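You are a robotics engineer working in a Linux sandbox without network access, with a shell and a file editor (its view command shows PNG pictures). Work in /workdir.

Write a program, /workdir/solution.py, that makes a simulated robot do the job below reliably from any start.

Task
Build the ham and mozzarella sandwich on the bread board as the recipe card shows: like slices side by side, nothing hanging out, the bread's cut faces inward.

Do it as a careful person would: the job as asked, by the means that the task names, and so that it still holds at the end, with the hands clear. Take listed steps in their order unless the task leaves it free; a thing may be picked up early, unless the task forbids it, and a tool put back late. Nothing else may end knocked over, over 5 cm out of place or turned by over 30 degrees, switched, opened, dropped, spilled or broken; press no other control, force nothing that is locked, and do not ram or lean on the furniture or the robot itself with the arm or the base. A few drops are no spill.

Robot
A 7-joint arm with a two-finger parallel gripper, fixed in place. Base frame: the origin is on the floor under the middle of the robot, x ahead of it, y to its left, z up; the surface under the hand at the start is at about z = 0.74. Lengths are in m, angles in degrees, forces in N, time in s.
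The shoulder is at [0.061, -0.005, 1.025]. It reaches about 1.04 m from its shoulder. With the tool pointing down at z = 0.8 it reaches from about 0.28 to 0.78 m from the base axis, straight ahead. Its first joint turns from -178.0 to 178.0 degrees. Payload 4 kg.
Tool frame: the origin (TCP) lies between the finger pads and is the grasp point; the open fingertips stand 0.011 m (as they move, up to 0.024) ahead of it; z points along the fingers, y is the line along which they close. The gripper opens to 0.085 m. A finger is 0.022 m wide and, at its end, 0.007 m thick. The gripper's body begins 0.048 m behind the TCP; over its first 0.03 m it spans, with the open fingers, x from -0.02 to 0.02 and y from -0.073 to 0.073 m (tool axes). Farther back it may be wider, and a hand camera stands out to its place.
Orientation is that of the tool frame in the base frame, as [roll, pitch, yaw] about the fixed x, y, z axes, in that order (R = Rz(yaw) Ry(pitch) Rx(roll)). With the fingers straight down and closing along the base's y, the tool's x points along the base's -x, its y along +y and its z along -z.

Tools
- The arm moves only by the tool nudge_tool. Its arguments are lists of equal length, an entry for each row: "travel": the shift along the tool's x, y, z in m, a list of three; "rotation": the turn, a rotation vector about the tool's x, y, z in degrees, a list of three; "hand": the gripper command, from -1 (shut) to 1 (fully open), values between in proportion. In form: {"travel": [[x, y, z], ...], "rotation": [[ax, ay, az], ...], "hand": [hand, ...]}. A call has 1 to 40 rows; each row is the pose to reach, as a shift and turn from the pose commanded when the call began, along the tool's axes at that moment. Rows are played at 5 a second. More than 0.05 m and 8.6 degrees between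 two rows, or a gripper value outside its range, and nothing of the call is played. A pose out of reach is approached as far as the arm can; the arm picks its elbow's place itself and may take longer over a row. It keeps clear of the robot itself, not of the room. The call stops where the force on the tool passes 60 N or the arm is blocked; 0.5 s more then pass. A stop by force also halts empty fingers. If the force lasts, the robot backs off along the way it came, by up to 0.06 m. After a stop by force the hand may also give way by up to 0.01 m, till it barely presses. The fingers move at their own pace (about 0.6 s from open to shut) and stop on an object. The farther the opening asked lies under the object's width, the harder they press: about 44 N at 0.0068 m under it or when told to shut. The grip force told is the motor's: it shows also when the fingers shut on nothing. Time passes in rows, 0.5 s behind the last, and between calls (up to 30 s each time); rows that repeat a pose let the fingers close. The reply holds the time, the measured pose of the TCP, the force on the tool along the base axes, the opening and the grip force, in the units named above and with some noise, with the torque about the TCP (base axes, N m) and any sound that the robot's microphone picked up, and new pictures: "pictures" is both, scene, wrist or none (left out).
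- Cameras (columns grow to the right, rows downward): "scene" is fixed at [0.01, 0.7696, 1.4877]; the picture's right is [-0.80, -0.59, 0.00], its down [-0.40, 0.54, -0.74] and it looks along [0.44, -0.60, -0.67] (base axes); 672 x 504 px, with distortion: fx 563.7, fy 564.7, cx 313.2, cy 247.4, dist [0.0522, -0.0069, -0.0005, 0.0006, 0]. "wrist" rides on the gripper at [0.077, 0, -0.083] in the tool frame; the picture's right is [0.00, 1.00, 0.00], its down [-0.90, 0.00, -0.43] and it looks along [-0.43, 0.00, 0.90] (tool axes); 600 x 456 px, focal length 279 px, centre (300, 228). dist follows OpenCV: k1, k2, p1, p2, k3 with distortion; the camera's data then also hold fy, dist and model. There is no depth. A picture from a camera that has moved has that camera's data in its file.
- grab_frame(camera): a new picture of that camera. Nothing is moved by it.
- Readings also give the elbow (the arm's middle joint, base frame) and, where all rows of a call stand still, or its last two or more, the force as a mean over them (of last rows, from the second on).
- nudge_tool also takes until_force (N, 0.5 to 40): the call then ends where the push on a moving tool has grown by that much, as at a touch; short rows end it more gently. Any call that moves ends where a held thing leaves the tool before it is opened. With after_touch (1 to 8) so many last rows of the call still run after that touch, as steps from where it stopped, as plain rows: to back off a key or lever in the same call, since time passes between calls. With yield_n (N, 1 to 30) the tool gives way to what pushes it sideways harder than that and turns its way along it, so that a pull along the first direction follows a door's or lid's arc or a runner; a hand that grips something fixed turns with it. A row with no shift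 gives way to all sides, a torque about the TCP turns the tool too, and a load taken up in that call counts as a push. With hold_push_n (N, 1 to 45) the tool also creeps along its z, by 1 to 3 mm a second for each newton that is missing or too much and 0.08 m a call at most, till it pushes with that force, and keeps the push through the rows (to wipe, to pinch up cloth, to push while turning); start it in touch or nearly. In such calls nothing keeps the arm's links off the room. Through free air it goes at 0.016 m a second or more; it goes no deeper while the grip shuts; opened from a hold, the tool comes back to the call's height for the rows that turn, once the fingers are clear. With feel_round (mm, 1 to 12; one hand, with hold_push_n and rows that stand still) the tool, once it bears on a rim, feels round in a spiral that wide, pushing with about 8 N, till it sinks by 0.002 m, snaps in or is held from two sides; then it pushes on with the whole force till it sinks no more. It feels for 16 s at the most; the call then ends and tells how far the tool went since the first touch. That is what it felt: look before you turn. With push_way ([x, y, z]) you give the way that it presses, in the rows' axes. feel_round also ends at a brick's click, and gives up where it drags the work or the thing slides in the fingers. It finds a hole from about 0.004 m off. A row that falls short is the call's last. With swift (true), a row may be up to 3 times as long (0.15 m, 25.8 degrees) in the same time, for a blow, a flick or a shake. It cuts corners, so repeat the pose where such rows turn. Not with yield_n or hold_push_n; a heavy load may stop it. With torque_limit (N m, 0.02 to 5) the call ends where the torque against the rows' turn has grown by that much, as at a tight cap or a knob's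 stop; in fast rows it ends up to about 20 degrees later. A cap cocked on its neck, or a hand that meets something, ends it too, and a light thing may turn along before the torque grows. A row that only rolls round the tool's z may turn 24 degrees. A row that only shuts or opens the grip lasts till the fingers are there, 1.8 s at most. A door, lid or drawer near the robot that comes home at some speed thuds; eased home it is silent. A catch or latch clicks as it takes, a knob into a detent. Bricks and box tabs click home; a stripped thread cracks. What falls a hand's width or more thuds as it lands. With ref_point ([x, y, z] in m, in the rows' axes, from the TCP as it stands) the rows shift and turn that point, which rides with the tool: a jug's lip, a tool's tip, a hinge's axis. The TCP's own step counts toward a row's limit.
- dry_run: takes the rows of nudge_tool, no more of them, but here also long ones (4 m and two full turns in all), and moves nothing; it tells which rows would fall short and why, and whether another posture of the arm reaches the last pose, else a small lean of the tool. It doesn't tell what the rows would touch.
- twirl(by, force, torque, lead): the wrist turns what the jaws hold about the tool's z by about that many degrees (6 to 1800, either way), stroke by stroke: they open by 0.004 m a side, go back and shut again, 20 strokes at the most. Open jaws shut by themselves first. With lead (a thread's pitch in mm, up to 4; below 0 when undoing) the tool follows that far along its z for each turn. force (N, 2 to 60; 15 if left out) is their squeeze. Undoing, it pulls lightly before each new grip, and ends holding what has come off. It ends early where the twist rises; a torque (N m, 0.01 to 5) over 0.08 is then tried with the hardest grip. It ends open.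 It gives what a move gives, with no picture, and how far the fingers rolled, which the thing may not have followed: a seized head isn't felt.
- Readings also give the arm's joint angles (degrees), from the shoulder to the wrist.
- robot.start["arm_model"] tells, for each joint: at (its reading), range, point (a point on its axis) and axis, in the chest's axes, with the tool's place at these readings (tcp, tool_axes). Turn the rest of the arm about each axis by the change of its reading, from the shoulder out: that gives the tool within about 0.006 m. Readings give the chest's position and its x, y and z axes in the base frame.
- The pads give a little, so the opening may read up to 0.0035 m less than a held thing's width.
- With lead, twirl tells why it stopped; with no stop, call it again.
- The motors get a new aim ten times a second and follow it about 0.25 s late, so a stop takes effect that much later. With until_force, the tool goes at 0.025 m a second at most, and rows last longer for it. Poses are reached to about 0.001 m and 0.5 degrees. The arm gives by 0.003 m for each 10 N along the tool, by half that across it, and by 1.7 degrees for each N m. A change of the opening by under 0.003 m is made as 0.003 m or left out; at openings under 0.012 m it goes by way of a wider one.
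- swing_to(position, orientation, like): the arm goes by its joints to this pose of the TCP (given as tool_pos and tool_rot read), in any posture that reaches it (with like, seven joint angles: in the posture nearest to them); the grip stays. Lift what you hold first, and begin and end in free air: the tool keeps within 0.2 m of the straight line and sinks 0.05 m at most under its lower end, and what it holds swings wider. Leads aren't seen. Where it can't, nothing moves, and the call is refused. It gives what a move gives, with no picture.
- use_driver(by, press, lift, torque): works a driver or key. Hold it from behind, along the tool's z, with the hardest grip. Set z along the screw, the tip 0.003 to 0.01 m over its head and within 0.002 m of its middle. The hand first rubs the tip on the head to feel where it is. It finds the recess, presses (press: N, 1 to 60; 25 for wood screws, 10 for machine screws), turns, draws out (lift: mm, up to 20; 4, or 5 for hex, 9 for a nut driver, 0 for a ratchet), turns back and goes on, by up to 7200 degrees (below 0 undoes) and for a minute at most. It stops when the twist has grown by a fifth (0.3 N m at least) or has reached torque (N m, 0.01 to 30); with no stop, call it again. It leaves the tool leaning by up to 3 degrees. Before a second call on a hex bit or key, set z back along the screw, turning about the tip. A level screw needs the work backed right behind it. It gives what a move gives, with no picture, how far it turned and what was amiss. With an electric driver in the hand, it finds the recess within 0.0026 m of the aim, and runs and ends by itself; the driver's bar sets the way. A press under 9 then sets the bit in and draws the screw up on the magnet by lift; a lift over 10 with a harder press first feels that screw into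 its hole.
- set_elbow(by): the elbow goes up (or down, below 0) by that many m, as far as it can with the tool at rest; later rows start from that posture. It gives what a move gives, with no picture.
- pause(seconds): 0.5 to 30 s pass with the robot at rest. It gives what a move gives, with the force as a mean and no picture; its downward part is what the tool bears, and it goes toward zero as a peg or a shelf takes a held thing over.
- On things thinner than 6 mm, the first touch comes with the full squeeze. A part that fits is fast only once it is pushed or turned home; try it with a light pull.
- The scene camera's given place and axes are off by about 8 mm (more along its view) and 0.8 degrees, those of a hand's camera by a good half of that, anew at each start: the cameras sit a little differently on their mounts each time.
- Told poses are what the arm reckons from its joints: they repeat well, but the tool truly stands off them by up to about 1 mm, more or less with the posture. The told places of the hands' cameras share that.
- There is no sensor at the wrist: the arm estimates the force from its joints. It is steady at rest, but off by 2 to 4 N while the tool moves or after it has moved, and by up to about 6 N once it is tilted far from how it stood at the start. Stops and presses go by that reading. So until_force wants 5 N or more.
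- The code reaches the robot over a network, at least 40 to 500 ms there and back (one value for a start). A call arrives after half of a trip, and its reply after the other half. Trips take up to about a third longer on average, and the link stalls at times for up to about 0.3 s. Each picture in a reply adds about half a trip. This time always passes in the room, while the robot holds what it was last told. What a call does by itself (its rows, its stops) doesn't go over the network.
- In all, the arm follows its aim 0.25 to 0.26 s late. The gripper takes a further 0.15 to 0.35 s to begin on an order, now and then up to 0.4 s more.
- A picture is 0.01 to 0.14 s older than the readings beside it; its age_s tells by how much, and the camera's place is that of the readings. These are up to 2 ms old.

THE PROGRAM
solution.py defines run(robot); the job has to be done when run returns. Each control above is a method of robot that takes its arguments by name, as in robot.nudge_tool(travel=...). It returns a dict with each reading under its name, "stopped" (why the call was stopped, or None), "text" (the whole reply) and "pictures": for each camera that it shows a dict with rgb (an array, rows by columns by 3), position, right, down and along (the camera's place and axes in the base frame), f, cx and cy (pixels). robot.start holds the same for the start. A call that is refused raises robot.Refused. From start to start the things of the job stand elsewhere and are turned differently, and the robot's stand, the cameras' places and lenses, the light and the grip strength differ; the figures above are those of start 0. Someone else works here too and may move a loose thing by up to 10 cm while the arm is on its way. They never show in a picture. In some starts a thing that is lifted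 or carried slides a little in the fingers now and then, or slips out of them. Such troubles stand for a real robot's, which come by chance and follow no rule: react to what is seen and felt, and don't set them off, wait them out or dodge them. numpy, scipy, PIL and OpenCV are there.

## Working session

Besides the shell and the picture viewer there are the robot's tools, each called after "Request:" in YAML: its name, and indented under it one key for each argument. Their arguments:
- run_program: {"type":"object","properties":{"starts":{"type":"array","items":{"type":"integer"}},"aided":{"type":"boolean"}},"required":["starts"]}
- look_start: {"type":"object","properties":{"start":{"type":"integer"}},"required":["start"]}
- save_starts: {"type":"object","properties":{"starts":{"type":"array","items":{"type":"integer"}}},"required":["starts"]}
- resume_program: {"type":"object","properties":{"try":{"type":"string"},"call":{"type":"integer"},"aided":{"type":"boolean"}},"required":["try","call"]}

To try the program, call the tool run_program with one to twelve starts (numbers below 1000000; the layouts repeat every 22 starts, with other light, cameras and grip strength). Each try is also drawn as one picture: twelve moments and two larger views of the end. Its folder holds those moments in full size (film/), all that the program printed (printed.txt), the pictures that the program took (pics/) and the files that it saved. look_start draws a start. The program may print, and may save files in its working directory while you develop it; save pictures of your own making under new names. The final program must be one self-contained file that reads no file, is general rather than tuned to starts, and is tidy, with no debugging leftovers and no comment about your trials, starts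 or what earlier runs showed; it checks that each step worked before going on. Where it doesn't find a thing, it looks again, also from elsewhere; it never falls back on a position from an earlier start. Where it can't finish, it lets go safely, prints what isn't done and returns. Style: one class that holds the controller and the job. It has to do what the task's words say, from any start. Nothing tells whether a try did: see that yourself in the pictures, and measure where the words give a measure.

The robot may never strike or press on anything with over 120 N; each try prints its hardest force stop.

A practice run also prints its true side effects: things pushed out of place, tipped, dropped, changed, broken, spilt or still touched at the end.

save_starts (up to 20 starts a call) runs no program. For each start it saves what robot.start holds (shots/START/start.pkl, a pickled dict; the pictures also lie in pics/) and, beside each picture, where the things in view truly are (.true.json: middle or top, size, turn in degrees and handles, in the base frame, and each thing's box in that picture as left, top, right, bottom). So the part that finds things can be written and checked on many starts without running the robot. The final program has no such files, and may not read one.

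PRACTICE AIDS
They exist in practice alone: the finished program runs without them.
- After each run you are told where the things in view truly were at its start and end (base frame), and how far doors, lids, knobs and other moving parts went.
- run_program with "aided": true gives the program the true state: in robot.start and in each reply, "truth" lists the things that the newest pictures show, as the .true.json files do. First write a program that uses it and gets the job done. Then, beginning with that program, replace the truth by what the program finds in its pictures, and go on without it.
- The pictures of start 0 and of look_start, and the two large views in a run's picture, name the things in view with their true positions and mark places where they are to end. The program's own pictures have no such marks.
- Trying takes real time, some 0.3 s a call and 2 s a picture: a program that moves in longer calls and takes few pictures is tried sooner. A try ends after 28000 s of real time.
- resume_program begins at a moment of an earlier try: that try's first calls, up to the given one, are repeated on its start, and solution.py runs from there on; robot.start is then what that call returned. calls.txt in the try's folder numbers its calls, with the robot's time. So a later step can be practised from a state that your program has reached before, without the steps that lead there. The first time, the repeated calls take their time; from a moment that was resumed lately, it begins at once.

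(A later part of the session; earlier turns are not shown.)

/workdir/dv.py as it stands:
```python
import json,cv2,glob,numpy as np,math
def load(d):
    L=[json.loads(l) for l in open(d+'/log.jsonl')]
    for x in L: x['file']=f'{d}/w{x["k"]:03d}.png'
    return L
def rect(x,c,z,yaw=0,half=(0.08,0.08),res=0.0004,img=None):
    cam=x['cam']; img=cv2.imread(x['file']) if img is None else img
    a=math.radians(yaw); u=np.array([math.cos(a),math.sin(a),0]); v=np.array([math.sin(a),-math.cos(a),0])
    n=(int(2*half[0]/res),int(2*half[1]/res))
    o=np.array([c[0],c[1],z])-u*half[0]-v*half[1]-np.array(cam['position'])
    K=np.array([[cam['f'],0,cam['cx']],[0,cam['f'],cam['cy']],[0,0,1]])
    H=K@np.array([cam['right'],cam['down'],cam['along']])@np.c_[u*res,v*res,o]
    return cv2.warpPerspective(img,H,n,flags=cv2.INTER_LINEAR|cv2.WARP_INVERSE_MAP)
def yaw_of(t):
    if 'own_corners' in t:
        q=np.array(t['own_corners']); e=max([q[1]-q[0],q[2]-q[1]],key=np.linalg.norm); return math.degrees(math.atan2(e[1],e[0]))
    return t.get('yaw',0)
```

Request:
run_program:
  starts: [143,144,145,146,147,148,149,150,151,152,153]

```text
start 143: the program ran to its end; ended at 715 s after 427 calls; force stops 0; side effects: none; picture: runs/055_start143/film.png
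truly, at the start (base frame, m): roll bottom middle [0.514, 0.557, 0.753], turned -83.0 degrees; courgette slice middle [0.683, 0.577, 0.747], turned -83.0 degrees; tomato slice middle [0.577, -0.006, 0.748], turned -63.0 degrees; tomato slice middle [0.534, -0.105, 0.748], turned -13.0 degrees; mozzarella slice middle [0.643, -0.034, 0.749]; mozzarella slice middle [0.601, -0.134, 0.749]; ham slice middle [0.714, -0.064, 0.745], its own corners [[0.702, -0.024, 0.745], [0.677, -0.083, 0.745], [0.727, -0.105, 0.745], [0.753, -0.046, 0.745]], 100% lying open; ham slice middle [0.672, -0.164, 0.745], its own corners [[0.659, -0.123, 0.745], [0.634, -0.182, 0.745], [0.685, -0.204, 0.745], [0.711, -0.145, 0.745]], 100% lying open; rocket leaf middle [0.779, -0.092, 0.745], its own corners [[0.777, -0.064, 0.745], [0.758, -0.109, 0.745], [0.781, -0.12, 0.745], [0.801, -0.074, 0.745]], 100% lying open; rocket leaf middle [0.736, -0.191, 0.745], its own corners [[0.734, -0.163, 0.746], [0.715, -0.208, 0.746], [0.739, -0.219, 0.746], [0.758, -0.174, 0.746]], 100% lying open; roll top middle [0.598, 0.567, 0.756], turned -83.0 degrees; bread board middle [0.651, 0.255, 0.748], turned -84.0 degrees; blue platter middle [0.618, 0.569, 0.745], turned -83.0 degrees
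truly, at the end (base frame, m): roll bottom middle [0.652, 0.255, 0.765], turned -84.0 degrees; courgette slice middle [0.653, 0.254, 0.778], turned -84.0 degrees; tomato slice middle [0.656, 0.225, 0.785], turned 50.0 degrees; tomato slice middle [0.651, 0.283, 0.785], turned 80.0 degrees; ham slice middle [0.655, 0.226, 0.799], its own corners [[0.625, 0.255, 0.799], [0.631, 0.192, 0.796], [0.686, 0.197, 0.796], [0.68, 0.261, 0.799]], 100% lying open; ham slice middle [0.649, 0.285, 0.797], its own corners [[0.618, 0.313, 0.793], [0.626, 0.251, 0.795], [0.68, 0.259, 0.794], [0.671, 0.318, 0.791]], 100% lying open; roll top middle [0.653, 0.255, 0.815], turned -85.0 degrees; bread board middle [0.651, 0.255, 0.748], turned -84.0 degrees; blue platter middle [0.659, -0.1, 0.745], turned -113.0 degrees
The sandwich is built.

start 144: the program ran to its end; ended at 582 s after 345 calls; force stops 0; side effects: none; picture: runs/055_start144/film.png
truly, at the start (base frame, m): roll bottom middle [0.369, 0.488, 0.753], turned -90.0 degrees; courgette slice middle [0.539, 0.488, 0.747], turned -90.0 degrees; tomato slice middle [0.426, -0.1, 0.748], turned -37.0 degrees; tomato slice middle [0.431, -0.208, 0.748], turned 13.0 degrees; mozzarella slice middle [0.498, -0.096, 0.749]; mozzarella slice middle [0.503, -0.205, 0.749]; ham slice middle [0.576, -0.093, 0.745], its own corners [[0.547, -0.062, 0.745], [0.55, -0.126, 0.745], [0.605, -0.124, 0.745], [0.602, -0.059, 0.745]], 100% lying open; ham slice middle [0.58, -0.201, 0.745], its own corners [[0.551, -0.17, 0.745], [0.554, -0.234, 0.745], [0.609, -0.232, 0.745], [0.607, -0.167, 0.745]], 100% lying open; rocket leaf middle [0.646, -0.09, 0.745], its own corners [[0.632, -0.066, 0.745], [0.634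, -0.115, 0.745], [0.66, -0.114, 0.745], [0.658, -0.065, 0.745]], 100% lying open; rocket leaf middle [0.65, -0.198, 0.745], its own corners [[0.636, -0.174, 0.746], [0.639, -0.223, 0.746], [0.664, -0.222, 0.746], [0.662, -0.173, 0.746]], 100% lying open; roll top middle [0.454, 0.488, 0.756], turned -90.0 degrees; bread board middle [0.505, 0.148, 0.748], turned 172.0 degrees; blue platter middle [0.541, -0.149, 0.745], turned -87.0 degrees
truly, at the end (base frame, m): roll bottom middle [0.506, 0.146, 0.765], turned 172.0 degrees; courgette slice middle [0.507, 0.145, 0.778], turned 171.0 degrees; ham slice middle [0.475, 0.149, 0.797], its own corners [[0.508, 0.171, 0.79], [0.45, 0.179, 0.793], [0.44, 0.127, 0.796], [0.501, 0.117, 0.795]], 97% lying open; ham slice middle [0.535, 0.14, 0.798], its own corners [[0.503, 0.117, 0.791], [0.563, 0.11, 0.796], [0.569, 0.164, 0.796], [0.506, 0.17, 0.796]], 100% lying open; roll top middle [0.507, 0.15, 0.818], turned 171.0 degrees; bread board middle [0.505, 0.148, 0.748], turned 172.0 degrees; recipe card middle [0.829, 0.232, 0.873], turned -94.0 degrees; blue platter middle [0.541, -0.149, 0.745], turned -87.0 degrees; blue platter middle [0.474, 0.488, 0.745], turned -90.0 degrees
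The sandwich is built.

start 145: the program ran to its end; ended at 487 s after 355 calls; force stops 0; side effects: none; picture: runs/055_start145/film.png
truly, at the start (base frame, m): roll bottom middle [0.409, 0.464, 0.753], turned -92.0 degrees; courgette slice middle [0.579, 0.457, 0.747], turned -92.0 degrees; tomato slice middle [0.398, -0.086, 0.748], turned -47.0 degrees; tomato slice middle [0.386, -0.193, 0.748], turned 3.0 degrees; mozzarella slice middle [0.47, -0.094, 0.749]; mozzarella slice middle [0.458, -0.201, 0.749]; ham slice middle [0.547, -0.103, 0.745], its own corners [[0.523, -0.068, 0.745], [0.516, -0.131, 0.745], [0.571, -0.138, 0.745], [0.579, -0.074, 0.745]], 100% lying open; ham slice middle [0.535, -0.21, 0.745], its own corners [[0.51, -0.175, 0.745], [0.504, -0.239, 0.745], [0.558, -0.245, 0.745], [0.566, -0.181, 0.745]], 100% lying open; rocket leaf middle [0.616, -0.111, 0.745], its own corners [[0.606, -0.085, 0.745], [0.601, -0.134, 0.745], [0.627, -0.137, 0.745], [0.632, -0.088, 0.745]], 100% lying open; rocket leaf middle [0.604, -0.218, 0.745], its own corners [[0.594, -0.192, 0.746], [0.589, -0.241, 0.746], [0.614, -0.244, 0.746], [0.62, -0.195, 0.746]], 100% lying open; roll top middle [0.494, 0.46, 0.756], turned -92.0 degrees; bread board middle [0.509, 0.17, 0.748], turned 159.0 degrees; blue platter middle [0.504, -0.152, 0.745], turned -97.0 degrees
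truly, at the end (base frame, m): roll bottom middle [0.508, 0.17, 0.765], turned 159.0 degrees; courgette slice middle [0.508, 0.17, 0.778], turned 158.0 degrees; ham slice middle [0.479, 0.182, 0.797], its own corners [[0.441, 0.17, 0.791], [0.496, 0.145, 0.795], [0.519, 0.194, 0.795], [0.462, 0.219, 0.793]], 99% lying open; ham slice middle [0.538, 0.16, 0.799], its own corners [[0.498, 0.146, 0.797], [0.557, 0.123, 0.796], [0.577, 0.174, 0.795], [0.518, 0.198, 0.8]], 100% lying open; rocket leaf middle [0.548, 0.153, 0.801], its own corners [[0.521, 0.147, 0.801], [0.569, 0.135, 0.8], [0.575, 0.16, 0.8], [0.528, 0.171, 0.801]], 100% lying open; roll top middle [0.509, 0.169, 0.815], turned 158.0 degrees; bread board middle [0.509, 0.17, 0.748], turned 159.0 degrees; recipe card middle [0.818, 0.142, 0.873], turned -97.0 degrees; blue platter middle [0.514, 0.46, 0.745], turned -92.0 degrees; blue platter middle [0.504, -0.152, 0.745], turned -97.0 degrees
The sandwich is built.

start 146: the program ran to its end; ended at 600 s after 386 calls; force stops 0; side effects: none; picture: runs/055_start146/film.png
truly, at the start (base frame, m): roll bottom middle [0.504, 0.583, 0.753], turned -91.0 degrees; courgette slice middle [0.674, 0.582, 0.747], turned -91.0 degrees; tomato slice middle [0.544, -0.039, 0.748], turned -48.0 degrees; tomato slice middle [0.529, -0.146, 0.748], turned 2.0 degrees; mozzarella slice middle [0.615, -0.049, 0.749]; mozzarella slice middle [0.601, -0.156, 0.749]; ham slice middle [0.692, -0.06, 0.745], its own corners [[0.67, -0.024, 0.745], [0.661, -0.087, 0.745], [0.716, -0.096, 0.745], [0.725, -0.031, 0.745]], 100% lying open; ham slice middle [0.678, -0.167, 0.745], its own corners [[0.654, -0.13, 0.745], [0.646, -0.194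, 0.745], [0.7, -0.202, 0.745], [0.71, -0.138, 0.745]], 100% lying open; rocket leaf middle [0.762, -0.069, 0.745], its own corners [[0.752, -0.043, 0.745], [0.746, -0.092, 0.745], [0.771, -0.096, 0.745], [0.778, -0.046, 0.745]], 100% lying open; rocket leaf middle [0.747, -0.176, 0.745], its own corners [[0.737, -0.15, 0.746], [0.731, -0.198, 0.746], [0.756, -0.202, 0.746], [0.763, -0.153, 0.746]], 100% lying open; roll top middle [0.589, 0.582, 0.756], turned -91.0 degrees; bread board middle [0.672, 0.263, 0.748], turned -62.0 degrees; blue platter middle [0.648, -0.108, 0.745], turned -98.0 degrees
truly, at the end (base frame, m): roll bottom middle [0.672, 0.267, 0.765], turned 118.0 degrees; courgette slice middle [0.671, 0.27, 0.778], turned 117.0 degrees; ham slice middle [0.684, 0.241, 0.799], its own corners [[0.646, 0.258, 0.798], [0.674, 0.201, 0.795], [0.723, 0.225, 0.796], [0.695, 0.283, 0.8]], 100% lying open; ham slice middle [0.657, 0.296, 0.798], its own corners [[0.619, 0.31, 0.791], [0.648, 0.256, 0.793], [0.696, 0.281, 0.795], [0.667, 0.335, 0.793]], 100% lying open; roll top middle [0.67, 0.268, 0.815], turned 117.0 degrees; bread board middle [0.672, 0.263, 0.748], turned -62.0 degrees; blue platter middle [0.648, -0.108, 0.745], turned -98.0 degrees
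The sandwich is built.

start 147: the program ran to its end; ended at 513 s after 350 calls; force stops 0; side effects: none; picture: runs/055_start147/film.png
truly, at the start (base frame, m): roll bottom middle [0.474, 0.444, 0.753], turned -86.0 degrees; courgette slice middle [0.644, 0.455, 0.747], turned -86.0 degrees; tomato slice middle [0.452, -0.162, 0.748], turned -36.0 degrees; tomato slice middle [0.46, -0.27, 0.748], turned 14.0 degrees; mozzarella slice middle [0.524, -0.156, 0.749]; mozzarella slice middle [0.533, -0.264, 0.749]; ham slice middle [0.602, -0.151, 0.745], its own corners [[0.572, -0.121, 0.745], [0.577, -0.185, 0.745], [0.632, -0.181, 0.745], [0.627, -0.116, 0.745]], 100% lying open; ham slice middle [0.61, -0.258, 0.745], its own corners [[0.579, -0.228, 0.745], [0.585, -0.292, 0.745], [0.64, -0.288, 0.745], [0.635, -0.224, 0.745]], 100% lying open; rocket leaf middle [0.671, -0.145, 0.745], its own corners [[0.657, -0.122, 0.745], [0.661, -0.171, 0.745], [0.686, -0.169, 0.745], [0.683, -0.12, 0.745]], 100% lying open; rocket leaf middle [0.68, -0.253, 0.745], its own corners [[0.665, -0.229, 0.746], [0.669, -0.278, 0.746], [0.694, -0.276, 0.746], [0.691, -0.227, 0.746]], 100% lying open; roll top middle [0.559, 0.45, 0.756], turned -86.0 degrees; bread board middle [0.523, 0.117, 0.748], turned -173.0 degrees; blue platter middle [0.569, -0.207, 0.745], turned -86.0 degrees
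truly, at the end (base frame, m): roll bottom middle [0.522, 0.116, 0.765], turned -173.0 degrees; courgette slice middle [0.521, 0.115, 0.778], turned -173.0 degrees; ham slice middle [0.554, 0.121, 0.797], its own corners [[0.582, 0.15, 0.794], [0.521, 0.145, 0.794], [0.525, 0.09, 0.796], [0.586, 0.097, 0.791]], 97% lying open; ham slice middle [0.489, 0.113, 0.798], its own corners [[0.519, 0.142, 0.796], [0.457, 0.138, 0.794], [0.46, 0.084, 0.796], [0.522, 0.088, 0.792]], 100% lying open; roll top middle [0.522, 0.117, 0.816], turned -173.0 degrees; bread board middle [0.523, 0.117, 0.748], turned -173.0 degrees; blue platter middle [0.569, -0.207, 0.745], turned -86.0 degrees; recipe card middle [0.886, 0.224, 0.873], turned -95.0 degrees; blue platter middle [0.579, 0.451, 0.745], turned -86.0 degrees
The sandwich is built.

start 148: the program ran to its end; ended at 529 s after 385 calls; force stops 0; side effects: none; picture: runs/055_start148/film.png
truly, at the start (base frame, m): roll bottom middle [0.534, 0.455, 0.753], turned -102.0 degrees; courgette slice middle [0.7, 0.419, 0.747], turned -102.0 degrees; tomato slice middle [0.571, -0.112, 0.748], turned -38.0 degrees; tomato slice middle [0.575, -0.22, 0.748], turned 12.0 degrees; mozzarella slice middle [0.643, -0.109, 0.749]; mozzarella slice middle [0.648, -0.217, 0.749]; ham slice middle [0.721, -0.106, 0.745], its own corners [[0.692, -0.075, 0.745], [0.695, -0.139, 0.745], [0.75, -0.137, 0.745], [0.747, -0.072, 0.745]], 100% lying open; ham slice middle [0.725, -0.214, 0.745], its own corners [[0.696, -0.182, 0.745], [0.699, -0.247, 0.745], [0.754, -0.244, 0.745], [0.752, -0.18, 0.745]], 100% lying open; rocket leaf middle [0.791, -0.103, 0.745], its own corners [[0.777, -0.079, 0.745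], [0.779, -0.128, 0.745], [0.805, -0.127, 0.745], [0.803, -0.077, 0.745]], 100% lying open; rocket leaf middle [0.795, -0.211, 0.745], its own corners [[0.781, -0.186, 0.746], [0.783, -0.235, 0.746], [0.809, -0.234, 0.746], [0.807, -0.185, 0.746]], 100% lying open; roll top middle [0.617, 0.437, 0.756], turned -102.0 degrees; bread board middle [0.666, 0.143, 0.748], turned 170.0 degrees; blue platter middle [0.637, 0.433, 0.745], turned -102.0 degrees
truly, at the end (base frame, m): roll bottom middle [0.666, 0.143, 0.765], turned 170.0 degrees; courgette slice middle [0.665, 0.143, 0.778], turned 171.0 degrees; tomato slice middle [0.637, 0.148, 0.785], turned -36.0 degrees; tomato slice middle [0.694, 0.138, 0.785], turned 26.0 degrees; mozzarella slice middle [0.694, 0.139, 0.794]; ham slice middle [0.697, 0.14, 0.798], its own corners [[0.734, 0.159, 0.794], [0.673, 0.173, 0.794], [0.664, 0.12, 0.794], [0.721, 0.105, 0.795]], 100% lying open; ham slice middle [0.637, 0.148, 0.797], its own corners [[0.602, 0.125, 0.794], [0.663, 0.117, 0.792], [0.67, 0.17, 0.791], [0.612, 0.178, 0.791]], 94% lying open; roll top middle [0.666, 0.143, 0.815], turned 169.0 degrees; bread board middle [0.666, 0.143, 0.748], turned 170.0 degrees; blue platter middle [0.686, -0.161, 0.745], turned -88.0 degrees; blue platter middle [0.637, 0.433, 0.745], turned -102.0 degrees
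The sandwich is built.

start 149: the program ran to its end; ended at 572 s after 372 calls; force stops 0; side effects: none; picture: runs/055_start149/film.png
truly, at the start (base frame, m): roll bottom middle [0.469, 0.55, 0.753], turned -100.0 degrees; courgette slice middle [0.636, 0.521, 0.747], turned -100.0 degrees; tomato slice middle [0.455, -0.013, 0.748], turned -42.0 degrees; tomato slice middle [0.451, -0.121, 0.748], turned 8.0 degrees; mozzarella slice middle [0.527, -0.016, 0.749]; mozzarella slice middle [0.523, -0.124, 0.749]; ham slice middle [0.605, -0.02, 0.745], its own corners [[0.579, 0.014, 0.745], [0.576, -0.05, 0.745], [0.632, -0.053, 0.745], [0.634, 0.012, 0.745]], 100% lying open; ham slice middle [0.601, -0.127, 0.745], its own corners [[0.574, -0.094, 0.745], [0.572, -0.158, 0.745], [0.626, -0.16, 0.745], [0.63, -0.096, 0.745]], 100% lying open; rocket leaf middle [0.675, -0.022, 0.745], its own corners [[0.663, 0.002, 0.745], [0.661, -0.046, 0.745], [0.687, -0.048, 0.745], [0.689, 0.002, 0.745]], 100% lying open; rocket leaf middle [0.67, -0.13, 0.745], its own corners [[0.658, -0.105, 0.746], [0.657, -0.154, 0.746], [0.682, -0.155, 0.746], [0.685, -0.106, 0.746]], 100% lying open; roll top middle [0.552, 0.536, 0.756], turned -100.0 degrees; bread board middle [0.515, 0.231, 0.748], turned 171.0 degrees; blue platter middle [0.566, -0.072, 0.745], turned -92.0 degrees; recipe card middle [0.886, 0.111, 0.873], turned -86.0 degrees
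truly, at the end (base frame, m): roll bottom middle [0.515, 0.231, 0.765], turned 171.0 degrees; courgette slice middle [0.513, 0.231, 0.778], turned 171.0 degrees; tomato slice middle [0.485, 0.236, 0.785], turned -36.0 degrees; tomato slice middle [0.543, 0.226, 0.785], turned 17.0 degrees; ham slice middle [0.545, 0.226, 0.799], its own corners [[0.581, 0.246, 0.795], [0.52, 0.259, 0.8], [0.508, 0.205, 0.798], [0.57, 0.192, 0.794]], 100% lying open; ham slice middle [0.487, 0.237, 0.798], its own corners [[0.452, 0.214, 0.795], [0.514, 0.206, 0.796], [0.522, 0.259, 0.796], [0.46, 0.268, 0.792]], 100% lying open; roll top middle [0.514, 0.231, 0.816], turned 170.0 degrees; bread board middle [0.515, 0.231, 0.748], turned 171.0 degrees; blue platter middle [0.566, -0.072, 0.745], turned -92.0 degrees; blue platter middle [0.572, 0.532, 0.745], turned -100.0 degrees
The sandwich is built.

start 150: the program ran to its end; ended at 546 s after 361 calls; force stops 0; side effects: none; picture: runs/055_start150/film.png
truly, at the start (base frame, m): roll bottom middle [0.465, 0.509, 0.753], turned -88.0 degrees; courgette slice middle [0.635, 0.516, 0.747], turned -88.0 degrees; tomato slice middle [0.436, -0.033, 0.748], turned -36.0 degrees; tomato slice middle [0.443, -0.14, 0.748], turned 14.0 degrees; mozzarella slice middle [0.507, -0.028, 0.749]; mozzarella slice middle [0.515, -0.136, 0.749]; ham slice middle [0.585, -0.023, 0.745], its own corners [[0.556, 0.007, 0.745], [0.56, -0.056, 0.745], [0.615, -0.053, 0.745], [0.611, 0.012, 0.745]], 100% lying open; ham slice middle [0.592, -0.13, 0.745], its own corners [[0.562, -0.1, 0.745], [0.567, -0.164, 0.745], [0.622, -0.16, 0.745], [0.618, -0.096, 0.745]], 100% lying open; rocket leaf middle [0.655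, -0.018, 0.745], its own corners [[0.641, 0.005, 0.745], [0.644, -0.043, 0.745], [0.67, -0.042, 0.745], [0.667, 0.008, 0.745]], 100% lying open; rocket leaf middle [0.662, -0.126, 0.745], its own corners [[0.647, -0.102, 0.746], [0.651, -0.151, 0.746], [0.676, -0.149, 0.746], [0.674, -0.1, 0.746]], 100% lying open; roll top middle [0.55, 0.513, 0.756], turned -88.0 degrees; bread board middle [0.554, 0.214, 0.748], turned 178.0 degrees; blue platter middle [0.552, -0.079, 0.745], turned -86.0 degrees
truly, at the end (base frame, m): roll bottom middle [0.555, 0.215, 0.765], turned 177.0 degrees; courgette slice middle [0.554, 0.214, 0.778], turned 177.0 degrees; ham slice middle [0.585, 0.212, 0.797], its own corners [[0.553, 0.187, 0.791], [0.612, 0.185, 0.792], [0.617, 0.238, 0.795], [0.557, 0.241, 0.79]], 94% lying open; ham slice middle [0.525, 0.215, 0.798], its own corners [[0.559, 0.24, 0.796], [0.497, 0.245, 0.796], [0.492, 0.191, 0.796], [0.555, 0.186, 0.796]], 100% lying open; roll top middle [0.556, 0.214, 0.815], turned 177.0 degrees; bread board middle [0.554, 0.214, 0.748], turned 178.0 degrees; blue platter middle [0.552, -0.079, 0.745], turned -86.0 degrees; blue platter middle [0.57, 0.514, 0.745], turned -88.0 degrees; recipe card middle [0.888, 0.131, 0.873], turned -93.0 degrees
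The sandwich is built.

start 151: the program ran to its end; ended at 552 s after 362 calls; force stops 0; side effects: none; picture: runs/055_start151/film.png
truly, at the start (base frame, m): roll bottom middle [0.491, 0.585, 0.753], turned -98.0 degrees; courgette slice middle [0.659, 0.56, 0.747], turned -98.0 degrees; tomato slice middle [0.519, -0.017, 0.748], turned -37.0 degrees; tomato slice middle [0.525, -0.125, 0.748], turned 13.0 degrees; mozzarella slice middle [0.591, -0.012, 0.749]; mozzarella slice middle [0.598, -0.12, 0.749]; ham slice middle [0.669, -0.008, 0.745], its own corners [[0.639, 0.022, 0.745], [0.643, -0.042, 0.745], [0.698, -0.039, 0.745], [0.695, 0.026, 0.745]], 100% lying open; ham slice middle [0.675, -0.116, 0.745], its own corners [[0.645, -0.085, 0.745], [0.649, -0.149, 0.745], [0.704, -0.146, 0.745], [0.701, -0.082, 0.745]], 100% lying open; rocket leaf middle [0.739, -0.004, 0.745], its own corners [[0.724, 0.019, 0.745], [0.727, -0.029, 0.745], [0.753, -0.028, 0.745], [0.75, 0.021, 0.745]], 100% lying open; rocket leaf middle [0.745, -0.112, 0.745], its own corners [[0.73, -0.088, 0.746], [0.733, -0.137, 0.746], [0.759, -0.135, 0.746], [0.757, -0.086, 0.746]], 100% lying open; roll top middle [0.575, 0.572, 0.756], turned -98.0 degrees; bread board middle [0.555, 0.245, 0.748], turned -84.0 degrees; blue platter middle [0.594, 0.569, 0.745], turned -98.0 degrees
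truly, at the end (base frame, m): roll bottom middle [0.554, 0.245, 0.765], turned -84.0 degrees; courgette slice middle [0.554, 0.245, 0.778], turned -84.0 degrees; ham slice middle [0.557, 0.216, 0.799], its own corners [[0.527, 0.245, 0.8], [0.532, 0.182, 0.795], [0.587, 0.185, 0.797], [0.582, 0.25, 0.801]], 100% lying open; ham slice middle [0.551, 0.275, 0.798], its own corners [[0.52, 0.302, 0.795], [0.529, 0.241, 0.794], [0.582, 0.248, 0.796], [0.573, 0.308, 0.791]], 100% lying open; roll top middle [0.554, 0.245, 0.815], turned -84.0 degrees; bread board middle [0.555, 0.245, 0.748], turned -84.0 degrees; blue platter middle [0.635, -0.064, 0.745], turned -87.0 degrees
The sandwich is built.

start 152: the program ran to its end; ended at 515 s after 366 calls; force stops 0; side effects: none; picture: runs/055_start152/film.png
truly, at the start (base frame, m): roll bottom middle [0.505, 0.512, 0.753], turned -98.0 degrees; courgette slice middle [0.673, 0.49, 0.747], turned -98.0 degrees; tomato slice middle [0.509, -0.005, 0.748], turned -47.0 degrees; tomato slice middle [0.496, -0.112, 0.748], turned 3.0 degrees; mozzarella slice middle [0.581, -0.014, 0.749]; mozzarella slice middle [0.568, -0.121, 0.749]; ham slice middle [0.658, -0.023, 0.745], its own corners [[0.634, 0.012, 0.745], [0.627, -0.052, 0.745], [0.682, -0.059, 0.745], [0.69, 0.005, 0.745]], 100% lying open; ham slice middle [0.645, -0.131, 0.745], its own corners [[0.621, -0.095, 0.745], [0.614, -0.159, 0.745], [0.668, -0.165, 0.745], [0.676, -0.102, 0.745]], 100% lying open; rocket leaf middle [0.727, -0.032, 0.745], its own corners [[0.718, -0.006, 0.745], [0.712, -0.055, 0.745], [0.737, -0.058, 0.745], [0.743, -0.009, 0.745]], 100% lying open; rocket leaf middle [0.714, -0.139, 0.745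], its own corners [[0.704, -0.113, 0.746], [0.698, -0.162, 0.746], [0.724, -0.165, 0.746], [0.73, -0.116, 0.746]], 100% lying open; roll top middle [0.589, 0.501, 0.756], turned -98.0 degrees; bread board middle [0.549, 0.195, 0.748], turned 4.0 degrees; blue platter middle [0.615, -0.072, 0.745], turned -97.0 degrees
truly, at the end (base frame, m): roll bottom middle [0.551, 0.195, 0.765], turned -177.0 degrees; courgette slice middle [0.551, 0.194, 0.778], turned -177.0 degrees; tomato slice middle [0.522, 0.193, 0.785], turned 21.0 degrees; ham slice middle [0.518, 0.189, 0.798], its own corners [[0.489, 0.159, 0.794], [0.552, 0.165, 0.796], [0.546, 0.219, 0.794], [0.484, 0.214, 0.793]], 100% lying open; ham slice middle [0.584, 0.198, 0.797], its own corners [[0.613, 0.228, 0.79], [0.552, 0.223, 0.795], [0.556, 0.169, 0.796], [0.614, 0.174, 0.789]], 97% lying open; roll top middle [0.551, 0.194, 0.815], turned -177.0 degrees; bread board middle [0.549, 0.195, 0.748], turned 4.0 degrees; blue platter middle [0.615, -0.072, 0.745], turned -97.0 degrees; blue platter middle [0.609, 0.498, 0.745], turned -98.0 degrees
The sandwich is built.

start 153: the program ran to its end; ended at 544 s after 347 calls; force stops 0; side effects: none; picture: runs/055_start153/film.png
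truly, at the start (base frame, m): roll bottom middle [0.398, 0.498, 0.753], turned -78.0 degrees; courgette slice middle [0.564, 0.533, 0.747], turned -78.0 degrees; tomato slice middle [0.418, -0.028, 0.748], turned -56.0 degrees; tomato slice middle [0.388, -0.132, 0.748], turned -6.0 degrees; mozzarella slice middle [0.487, -0.047, 0.749]; mozzarella slice middle [0.458, -0.151, 0.749]; ham slice middle [0.562, -0.069, 0.745], its own corners [[0.544, -0.03, 0.745], [0.527, -0.092, 0.745], [0.58, -0.107, 0.745], [0.598, -0.045, 0.745]], 100% lying open; ham slice middle [0.533, -0.172, 0.745], its own corners [[0.515, -0.133, 0.745], [0.498, -0.196, 0.745], [0.55, -0.21, 0.745], [0.569, -0.149, 0.745]], 100% lying open; rocket leaf middle [0.629, -0.088, 0.745], its own corners [[0.624, -0.061, 0.745], [0.611, -0.107, 0.745], [0.635, -0.115, 0.745], [0.649, -0.067, 0.745]], 100% lying open; rocket leaf middle [0.6, -0.191, 0.745], its own corners [[0.594, -0.164, 0.746], [0.581, -0.211, 0.746], [0.606, -0.218, 0.746], [0.62, -0.171, 0.746]], 100% lying open; roll top middle [0.481, 0.515, 0.756], turned -78.0 degrees; bread board middle [0.526, 0.216, 0.748], turned 20.0 degrees; blue platter middle [0.512, -0.11, 0.745], turned -106.0 degrees; recipe card middle [0.829, 0.191, 0.873], turned -84.0 degrees
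truly, at the end (base frame, m): roll bottom middle [0.498, 0.266, 0.765], turned -159.0 degrees; courgette slice middle [0.501, 0.267, 0.778], turned -160.0 degrees; tomato slice middle [0.472, 0.255, 0.785], turned 36.0 degrees; ham slice middle [0.529, 0.274, 0.797], its own corners [[0.51, 0.238, 0.793], [0.565, 0.26, 0.79], [0.549, 0.31, 0.795], [0.49, 0.289, 0.795]], 99% lying open; ham slice middle [0.47, 0.256, 0.799], its own corners [[0.491, 0.294, 0.8], [0.431, 0.271, 0.795], [0.45, 0.22, 0.796], [0.509, 0.242, 0.797]], 100% lying open; rocket leaf middle [0.462, 0.253, 0.801], its own corners [[0.476, 0.278, 0.802], [0.435, 0.251, 0.801], [0.449, 0.229, 0.8], [0.489, 0.256, 0.801]], 100% lying open; roll top middle [0.499, 0.266, 0.816], turned -160.0 degrees; bread board middle [0.496, 0.267, 0.748], turned 20.0 degrees; blue platter middle [0.501, 0.519, 0.745], turned -78.0 degrees; recipe card middle [0.829, 0.191, 0.873], turned -84.0 degrees; blue platter middle [0.512, -0.11, 0.745], turned -106.0 degrees
The sandwich is built.
```

```bash
cd /workdir; cat endm.py | head -30; python3 endm.py 055 -8,-1 143 144 145 146 147 148 149 150 151 152 153; for s in 143 144 145 146 147 148 149 150 151 152 153; do echo $s $(ls runs/055_start$s/pics | grep -c 'wrist.png'); done
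```

```text
import sys,glob,cv2,numpy as np
run=sys.argv[1]; ks=[int(k) for k in sys.argv[2].split(',')]
rows=[]
for s in sys.argv[3:]:
    fs=sorted(glob.glob(f'runs/{run}_start{s}/pics/*_wrist.png'))
    row=[]
    for k in ks:
        im=cv2.imread(fs[k])[60:340,160:440].copy()
        cv2.putText(im,f'{s} {k}',(4,16),0,0.5,(255,0,255),1); row.append(im)
    rows.append(np.vstack(row))
n=5
while len(rows)%n: rows.append(np.zeros_like(rows[0]))
cv2.imwrite('my/a.png',np.vstack([np.hstack(rows[i:i+n]) for i in range(0,len(rows),n)]))
143 93
144 83
145 83
146 87
147 83
148 87
149 88
150 83
151 85
152 85
153 83
```

View /workdir/my/a.png

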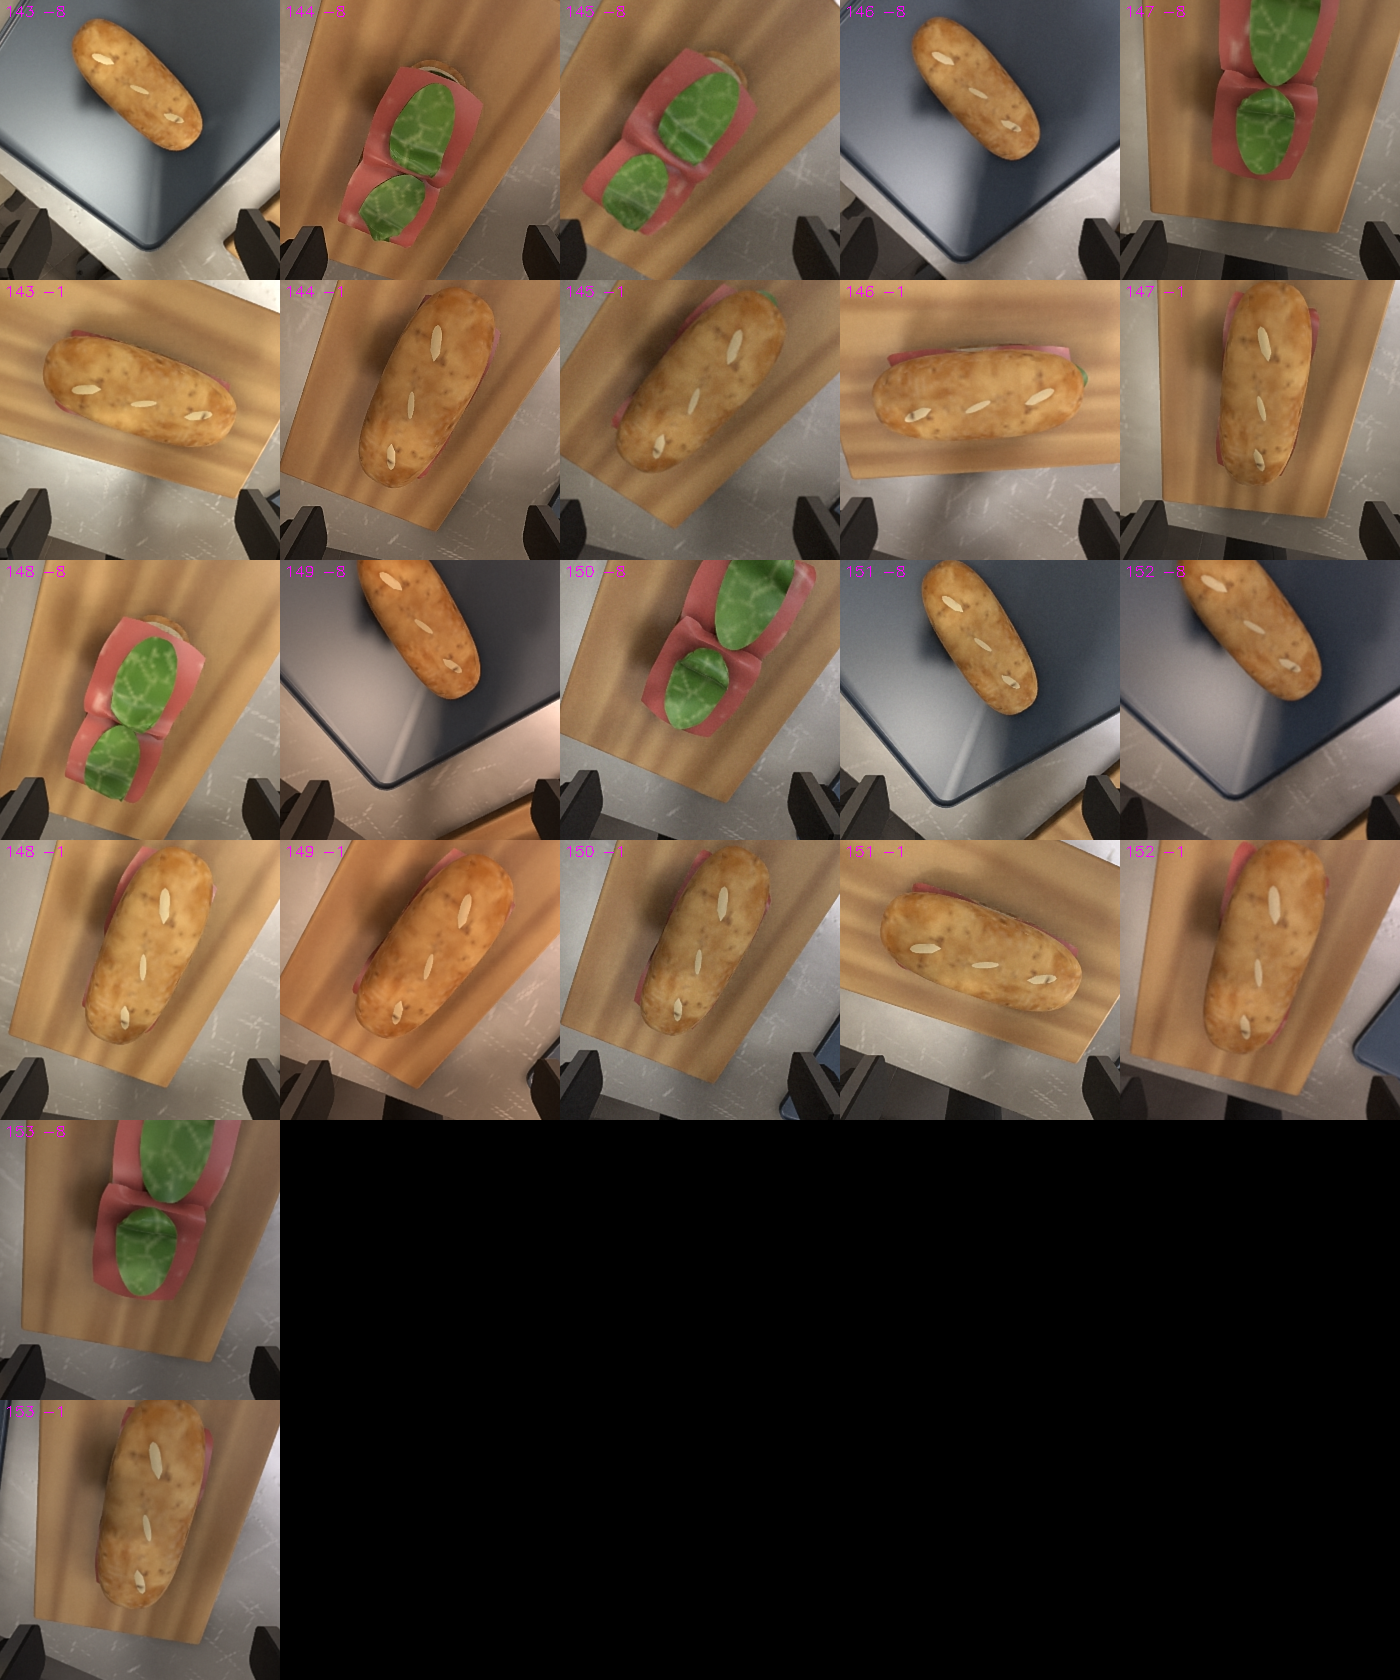

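```bash
cd /workdir; cat seq2.py; echo ----; cat fin.py; echo ----; ls runs/055_start143; head -20 runs/055_start143/calls.txt
```

```text
import sys,glob,json,numpy as np
# prints a compact trace: height class of each wrist picture, to spot repeats
for d in sys.argv[1:]:
    fs=sorted(glob.glob(f'runs/{d}/pics/*_wrist.json'))
    P=[(f.split('/')[-1][:3],json.load(open(f))['position']) for f in fs[16:]]
    print(d,' '.join(f"{n}({p[0]*100:.0f},{p[1]*100:.0f})" for n,p in P if p[2]<0.887 or 0.935<p[2]<0.945 and abs(p[1]-0.2)>0.15))
----
import sys,glob,math,numpy as np
from dv import load
# final pose of each sheet in the roll's frame (last time seen), overhang of corners over the roll's outline
a=np.linspace(0,2*np.pi,2000);r=np.c_[np.cos(a),np.sin(a)];h=np.array([.072,.030]);o=r/((np.abs(r/h)**2.7).sum(1,keepdims=True))**(1/2.7)
for d in sorted(glob.glob('runs/'+sys.argv[1]+'_start*')):
    last={}; roll=None
    for x in load(d):
        roll=next((t for t in x['truth'] if t['name']=='roll bottom'),roll)
        if roll is None: continue
        y=math.radians(roll['yaw']); M=np.array([[math.cos(y),math.sin(y)],[-math.sin(y),math.cos(y)]])
        for t in x['truth']:
            q=M@(np.array(t['centre'][:2])-roll['centre'][:2])
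            if t['name'][:3] in('moz','ham','roc') and np.abs(q[0])<.07 and abs(q[1])<.04 and .785<t['centre'][2]<.812:
                u='%s(%.0f,%.0f'%(t['name'][:3],*(q*1e3))
                if 'own_corners' in t:
                    c=np.array(t['own_corners']); p=(c[:,:2]-roll['centre'][:2])@M.T; e=max([p[1]-p[0]+p[2]-p[3],p[2]-p[1]+p[3]-p[0]],key=np.linalg.norm)
                    out=max(np.linalg.norm(o-k,axis=1).min()*(1 if (np.abs(k/h)**2.7).sum()>1 else -1) for k in p)
                    u+=' a%.0f o%.0f %.0f%%'%((math.degrees(math.atan2(e[1],e[0]))+90)%180-90,out*1e3,t['lies_open']*100)
                last[t['name'][:3],q[0]>0]=u+')'
    print(d[14:],' '.join(last[k] for k in sorted(last)))
----
calls.txt
film
film.png
pics
printed.txt
solution.py
1 3.4 s swing_to
2 6.7 s nudge_tool
3 7.1 s grab_frame
4 11.2 s nudge_tool
5 11.6 s grab_frame
6 15.7 s nudge_tool
7 16.0 s grab_frame
8 20.2 s nudge_tool
9 20.6 s grab_frame
10 24.8 s nudge_tool
11 25.2 s grab_frame
12 29.5 s nudge_tool
13 29.9 s grab_frame
14 34.0 s nudge_tool
15 34.5 s grab_frame
16 38.8 s nudge_tool
17 39.2 s grab_frame
18 45.8 s nudge_tool
19 46.1 s grab_frame
20 49.1 s nudge_tool
```

```bash
cd /workdir; python3 seq2.py 055_start143 055_start146 055_start148 055_start149 055_start144; python3 - <<'E'
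import glob,cv2,numpy as np
fs=sorted(glob.glob('/workdir/runs/055_start143/pics/*_wrist.png'))
print([f.split('/')[-1][:3] for f in fs[16:]])
t=[]
for f in fs[16:]:
    im=cv2.resize(cv2.imread(f),(150,114),interpolation=cv2.INTER_AREA); cv2.putText(im,f.split('/')[-1][:3],(2,12),0,0.4,(255,0,255),1); t.append(im)
n=10
while len(t)%n: t.append(np.zeros_like(t[0]))
cv2.imwrite('/workdir/my/a.png',np.vstack([np.hstack(t[i:i+n]) for i in range(0,len(t),n)]))
E
```

```text
055_start143 054(51,63) 098(69,55) 138(61,-10) 153(61,-10) 177(65,-3) 189(65,-3) 208(67,-9) 219(67,-9) 239(70,2) 250(70,2) 272(76,-17) 281(75,-17) 301(80,-7) 315(80,-7) 330(79,-8) 339(79,-8) 359(82,-20) 368(82,-20) 403(84,-12) 411(83,-12) 428(62,59) 445(53,60) 457(53,60)
055_start146 053(50,65) 137(62,-6) 149(62,-6) 168(60,-17) 185(60,-17) 207(68,-14) 219(68,-14) 240(69,-3) 251(69,-3) 271(76,-15) 280(76,-15) 300(77,-4) 308(77,-4) 327(83,-16) 336(83,-16) 356(84,-5) 364(84,-6) 381(61,61) 399(50,62) 411(50,62)
055_start148 051(55,53) 120(65,-13) 134(65,-13) 154(65,-25) 168(65,-25) 186(71,-26) 197(71,-26) 217(72,-12) 229(72,-12) 248(80,-18) 257(80,-19) 276(80,-13) 285(80,-13) 323(82,-16) 331(82,-16) 367(83,-14) 376(83,-14) 397(63,51) 409(63,51)
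055_start149 051(48,63) 080(66,55) 118(53,-4) 131(53,-4) 150(52,-14) 162(52,-14) 185(60,-2) 196(60,-2) 217(59,-9) 222(59,-9) 233(59,-9) 253(68,-10) 262(68,-10) 282(68,-5) 290(68,-5) 311(75,-11) 319(75,-11) 338(75,-5) 347(75,-5) 385(56,58) 398(56,58)
055_start144 053(37,56) 083(54,56) 097(54,56) 118(49,-6) 130(49,-6) 149(50,-25) 161(50,-25) 181(56,-6) 192(56,-6) 210(57,-24) 224(57,-24) 244(65,-12) 254(65,-12) 273(66,-17) 282(66,-17) 302(72,-11) 311(72,-11) 330(73,-17) 339(73,-17) 358(45,56) 368(45,56)
['050', '054', '063', '069', '078', '080', '083', '085', '098', '101', '117', '122', '131', '133', '135', '138', '153', '160', '171', '173', '175', '177', '189', '194', '202', '204', '206', '208', '219', '224', '232', '234', '236', '239', '250', '256', '266', '268', '270', '272', '281', '285', '294', '296', '298', '301', '313', '315', '328', '330', '339', '345', '353', '355', '357', '359', '368', '372', '381', '383', '385', '387', '400', '403', '411', '415', '424', '426', '428', '430', '443', '445', '457', '461', '469', '471', '473']
```

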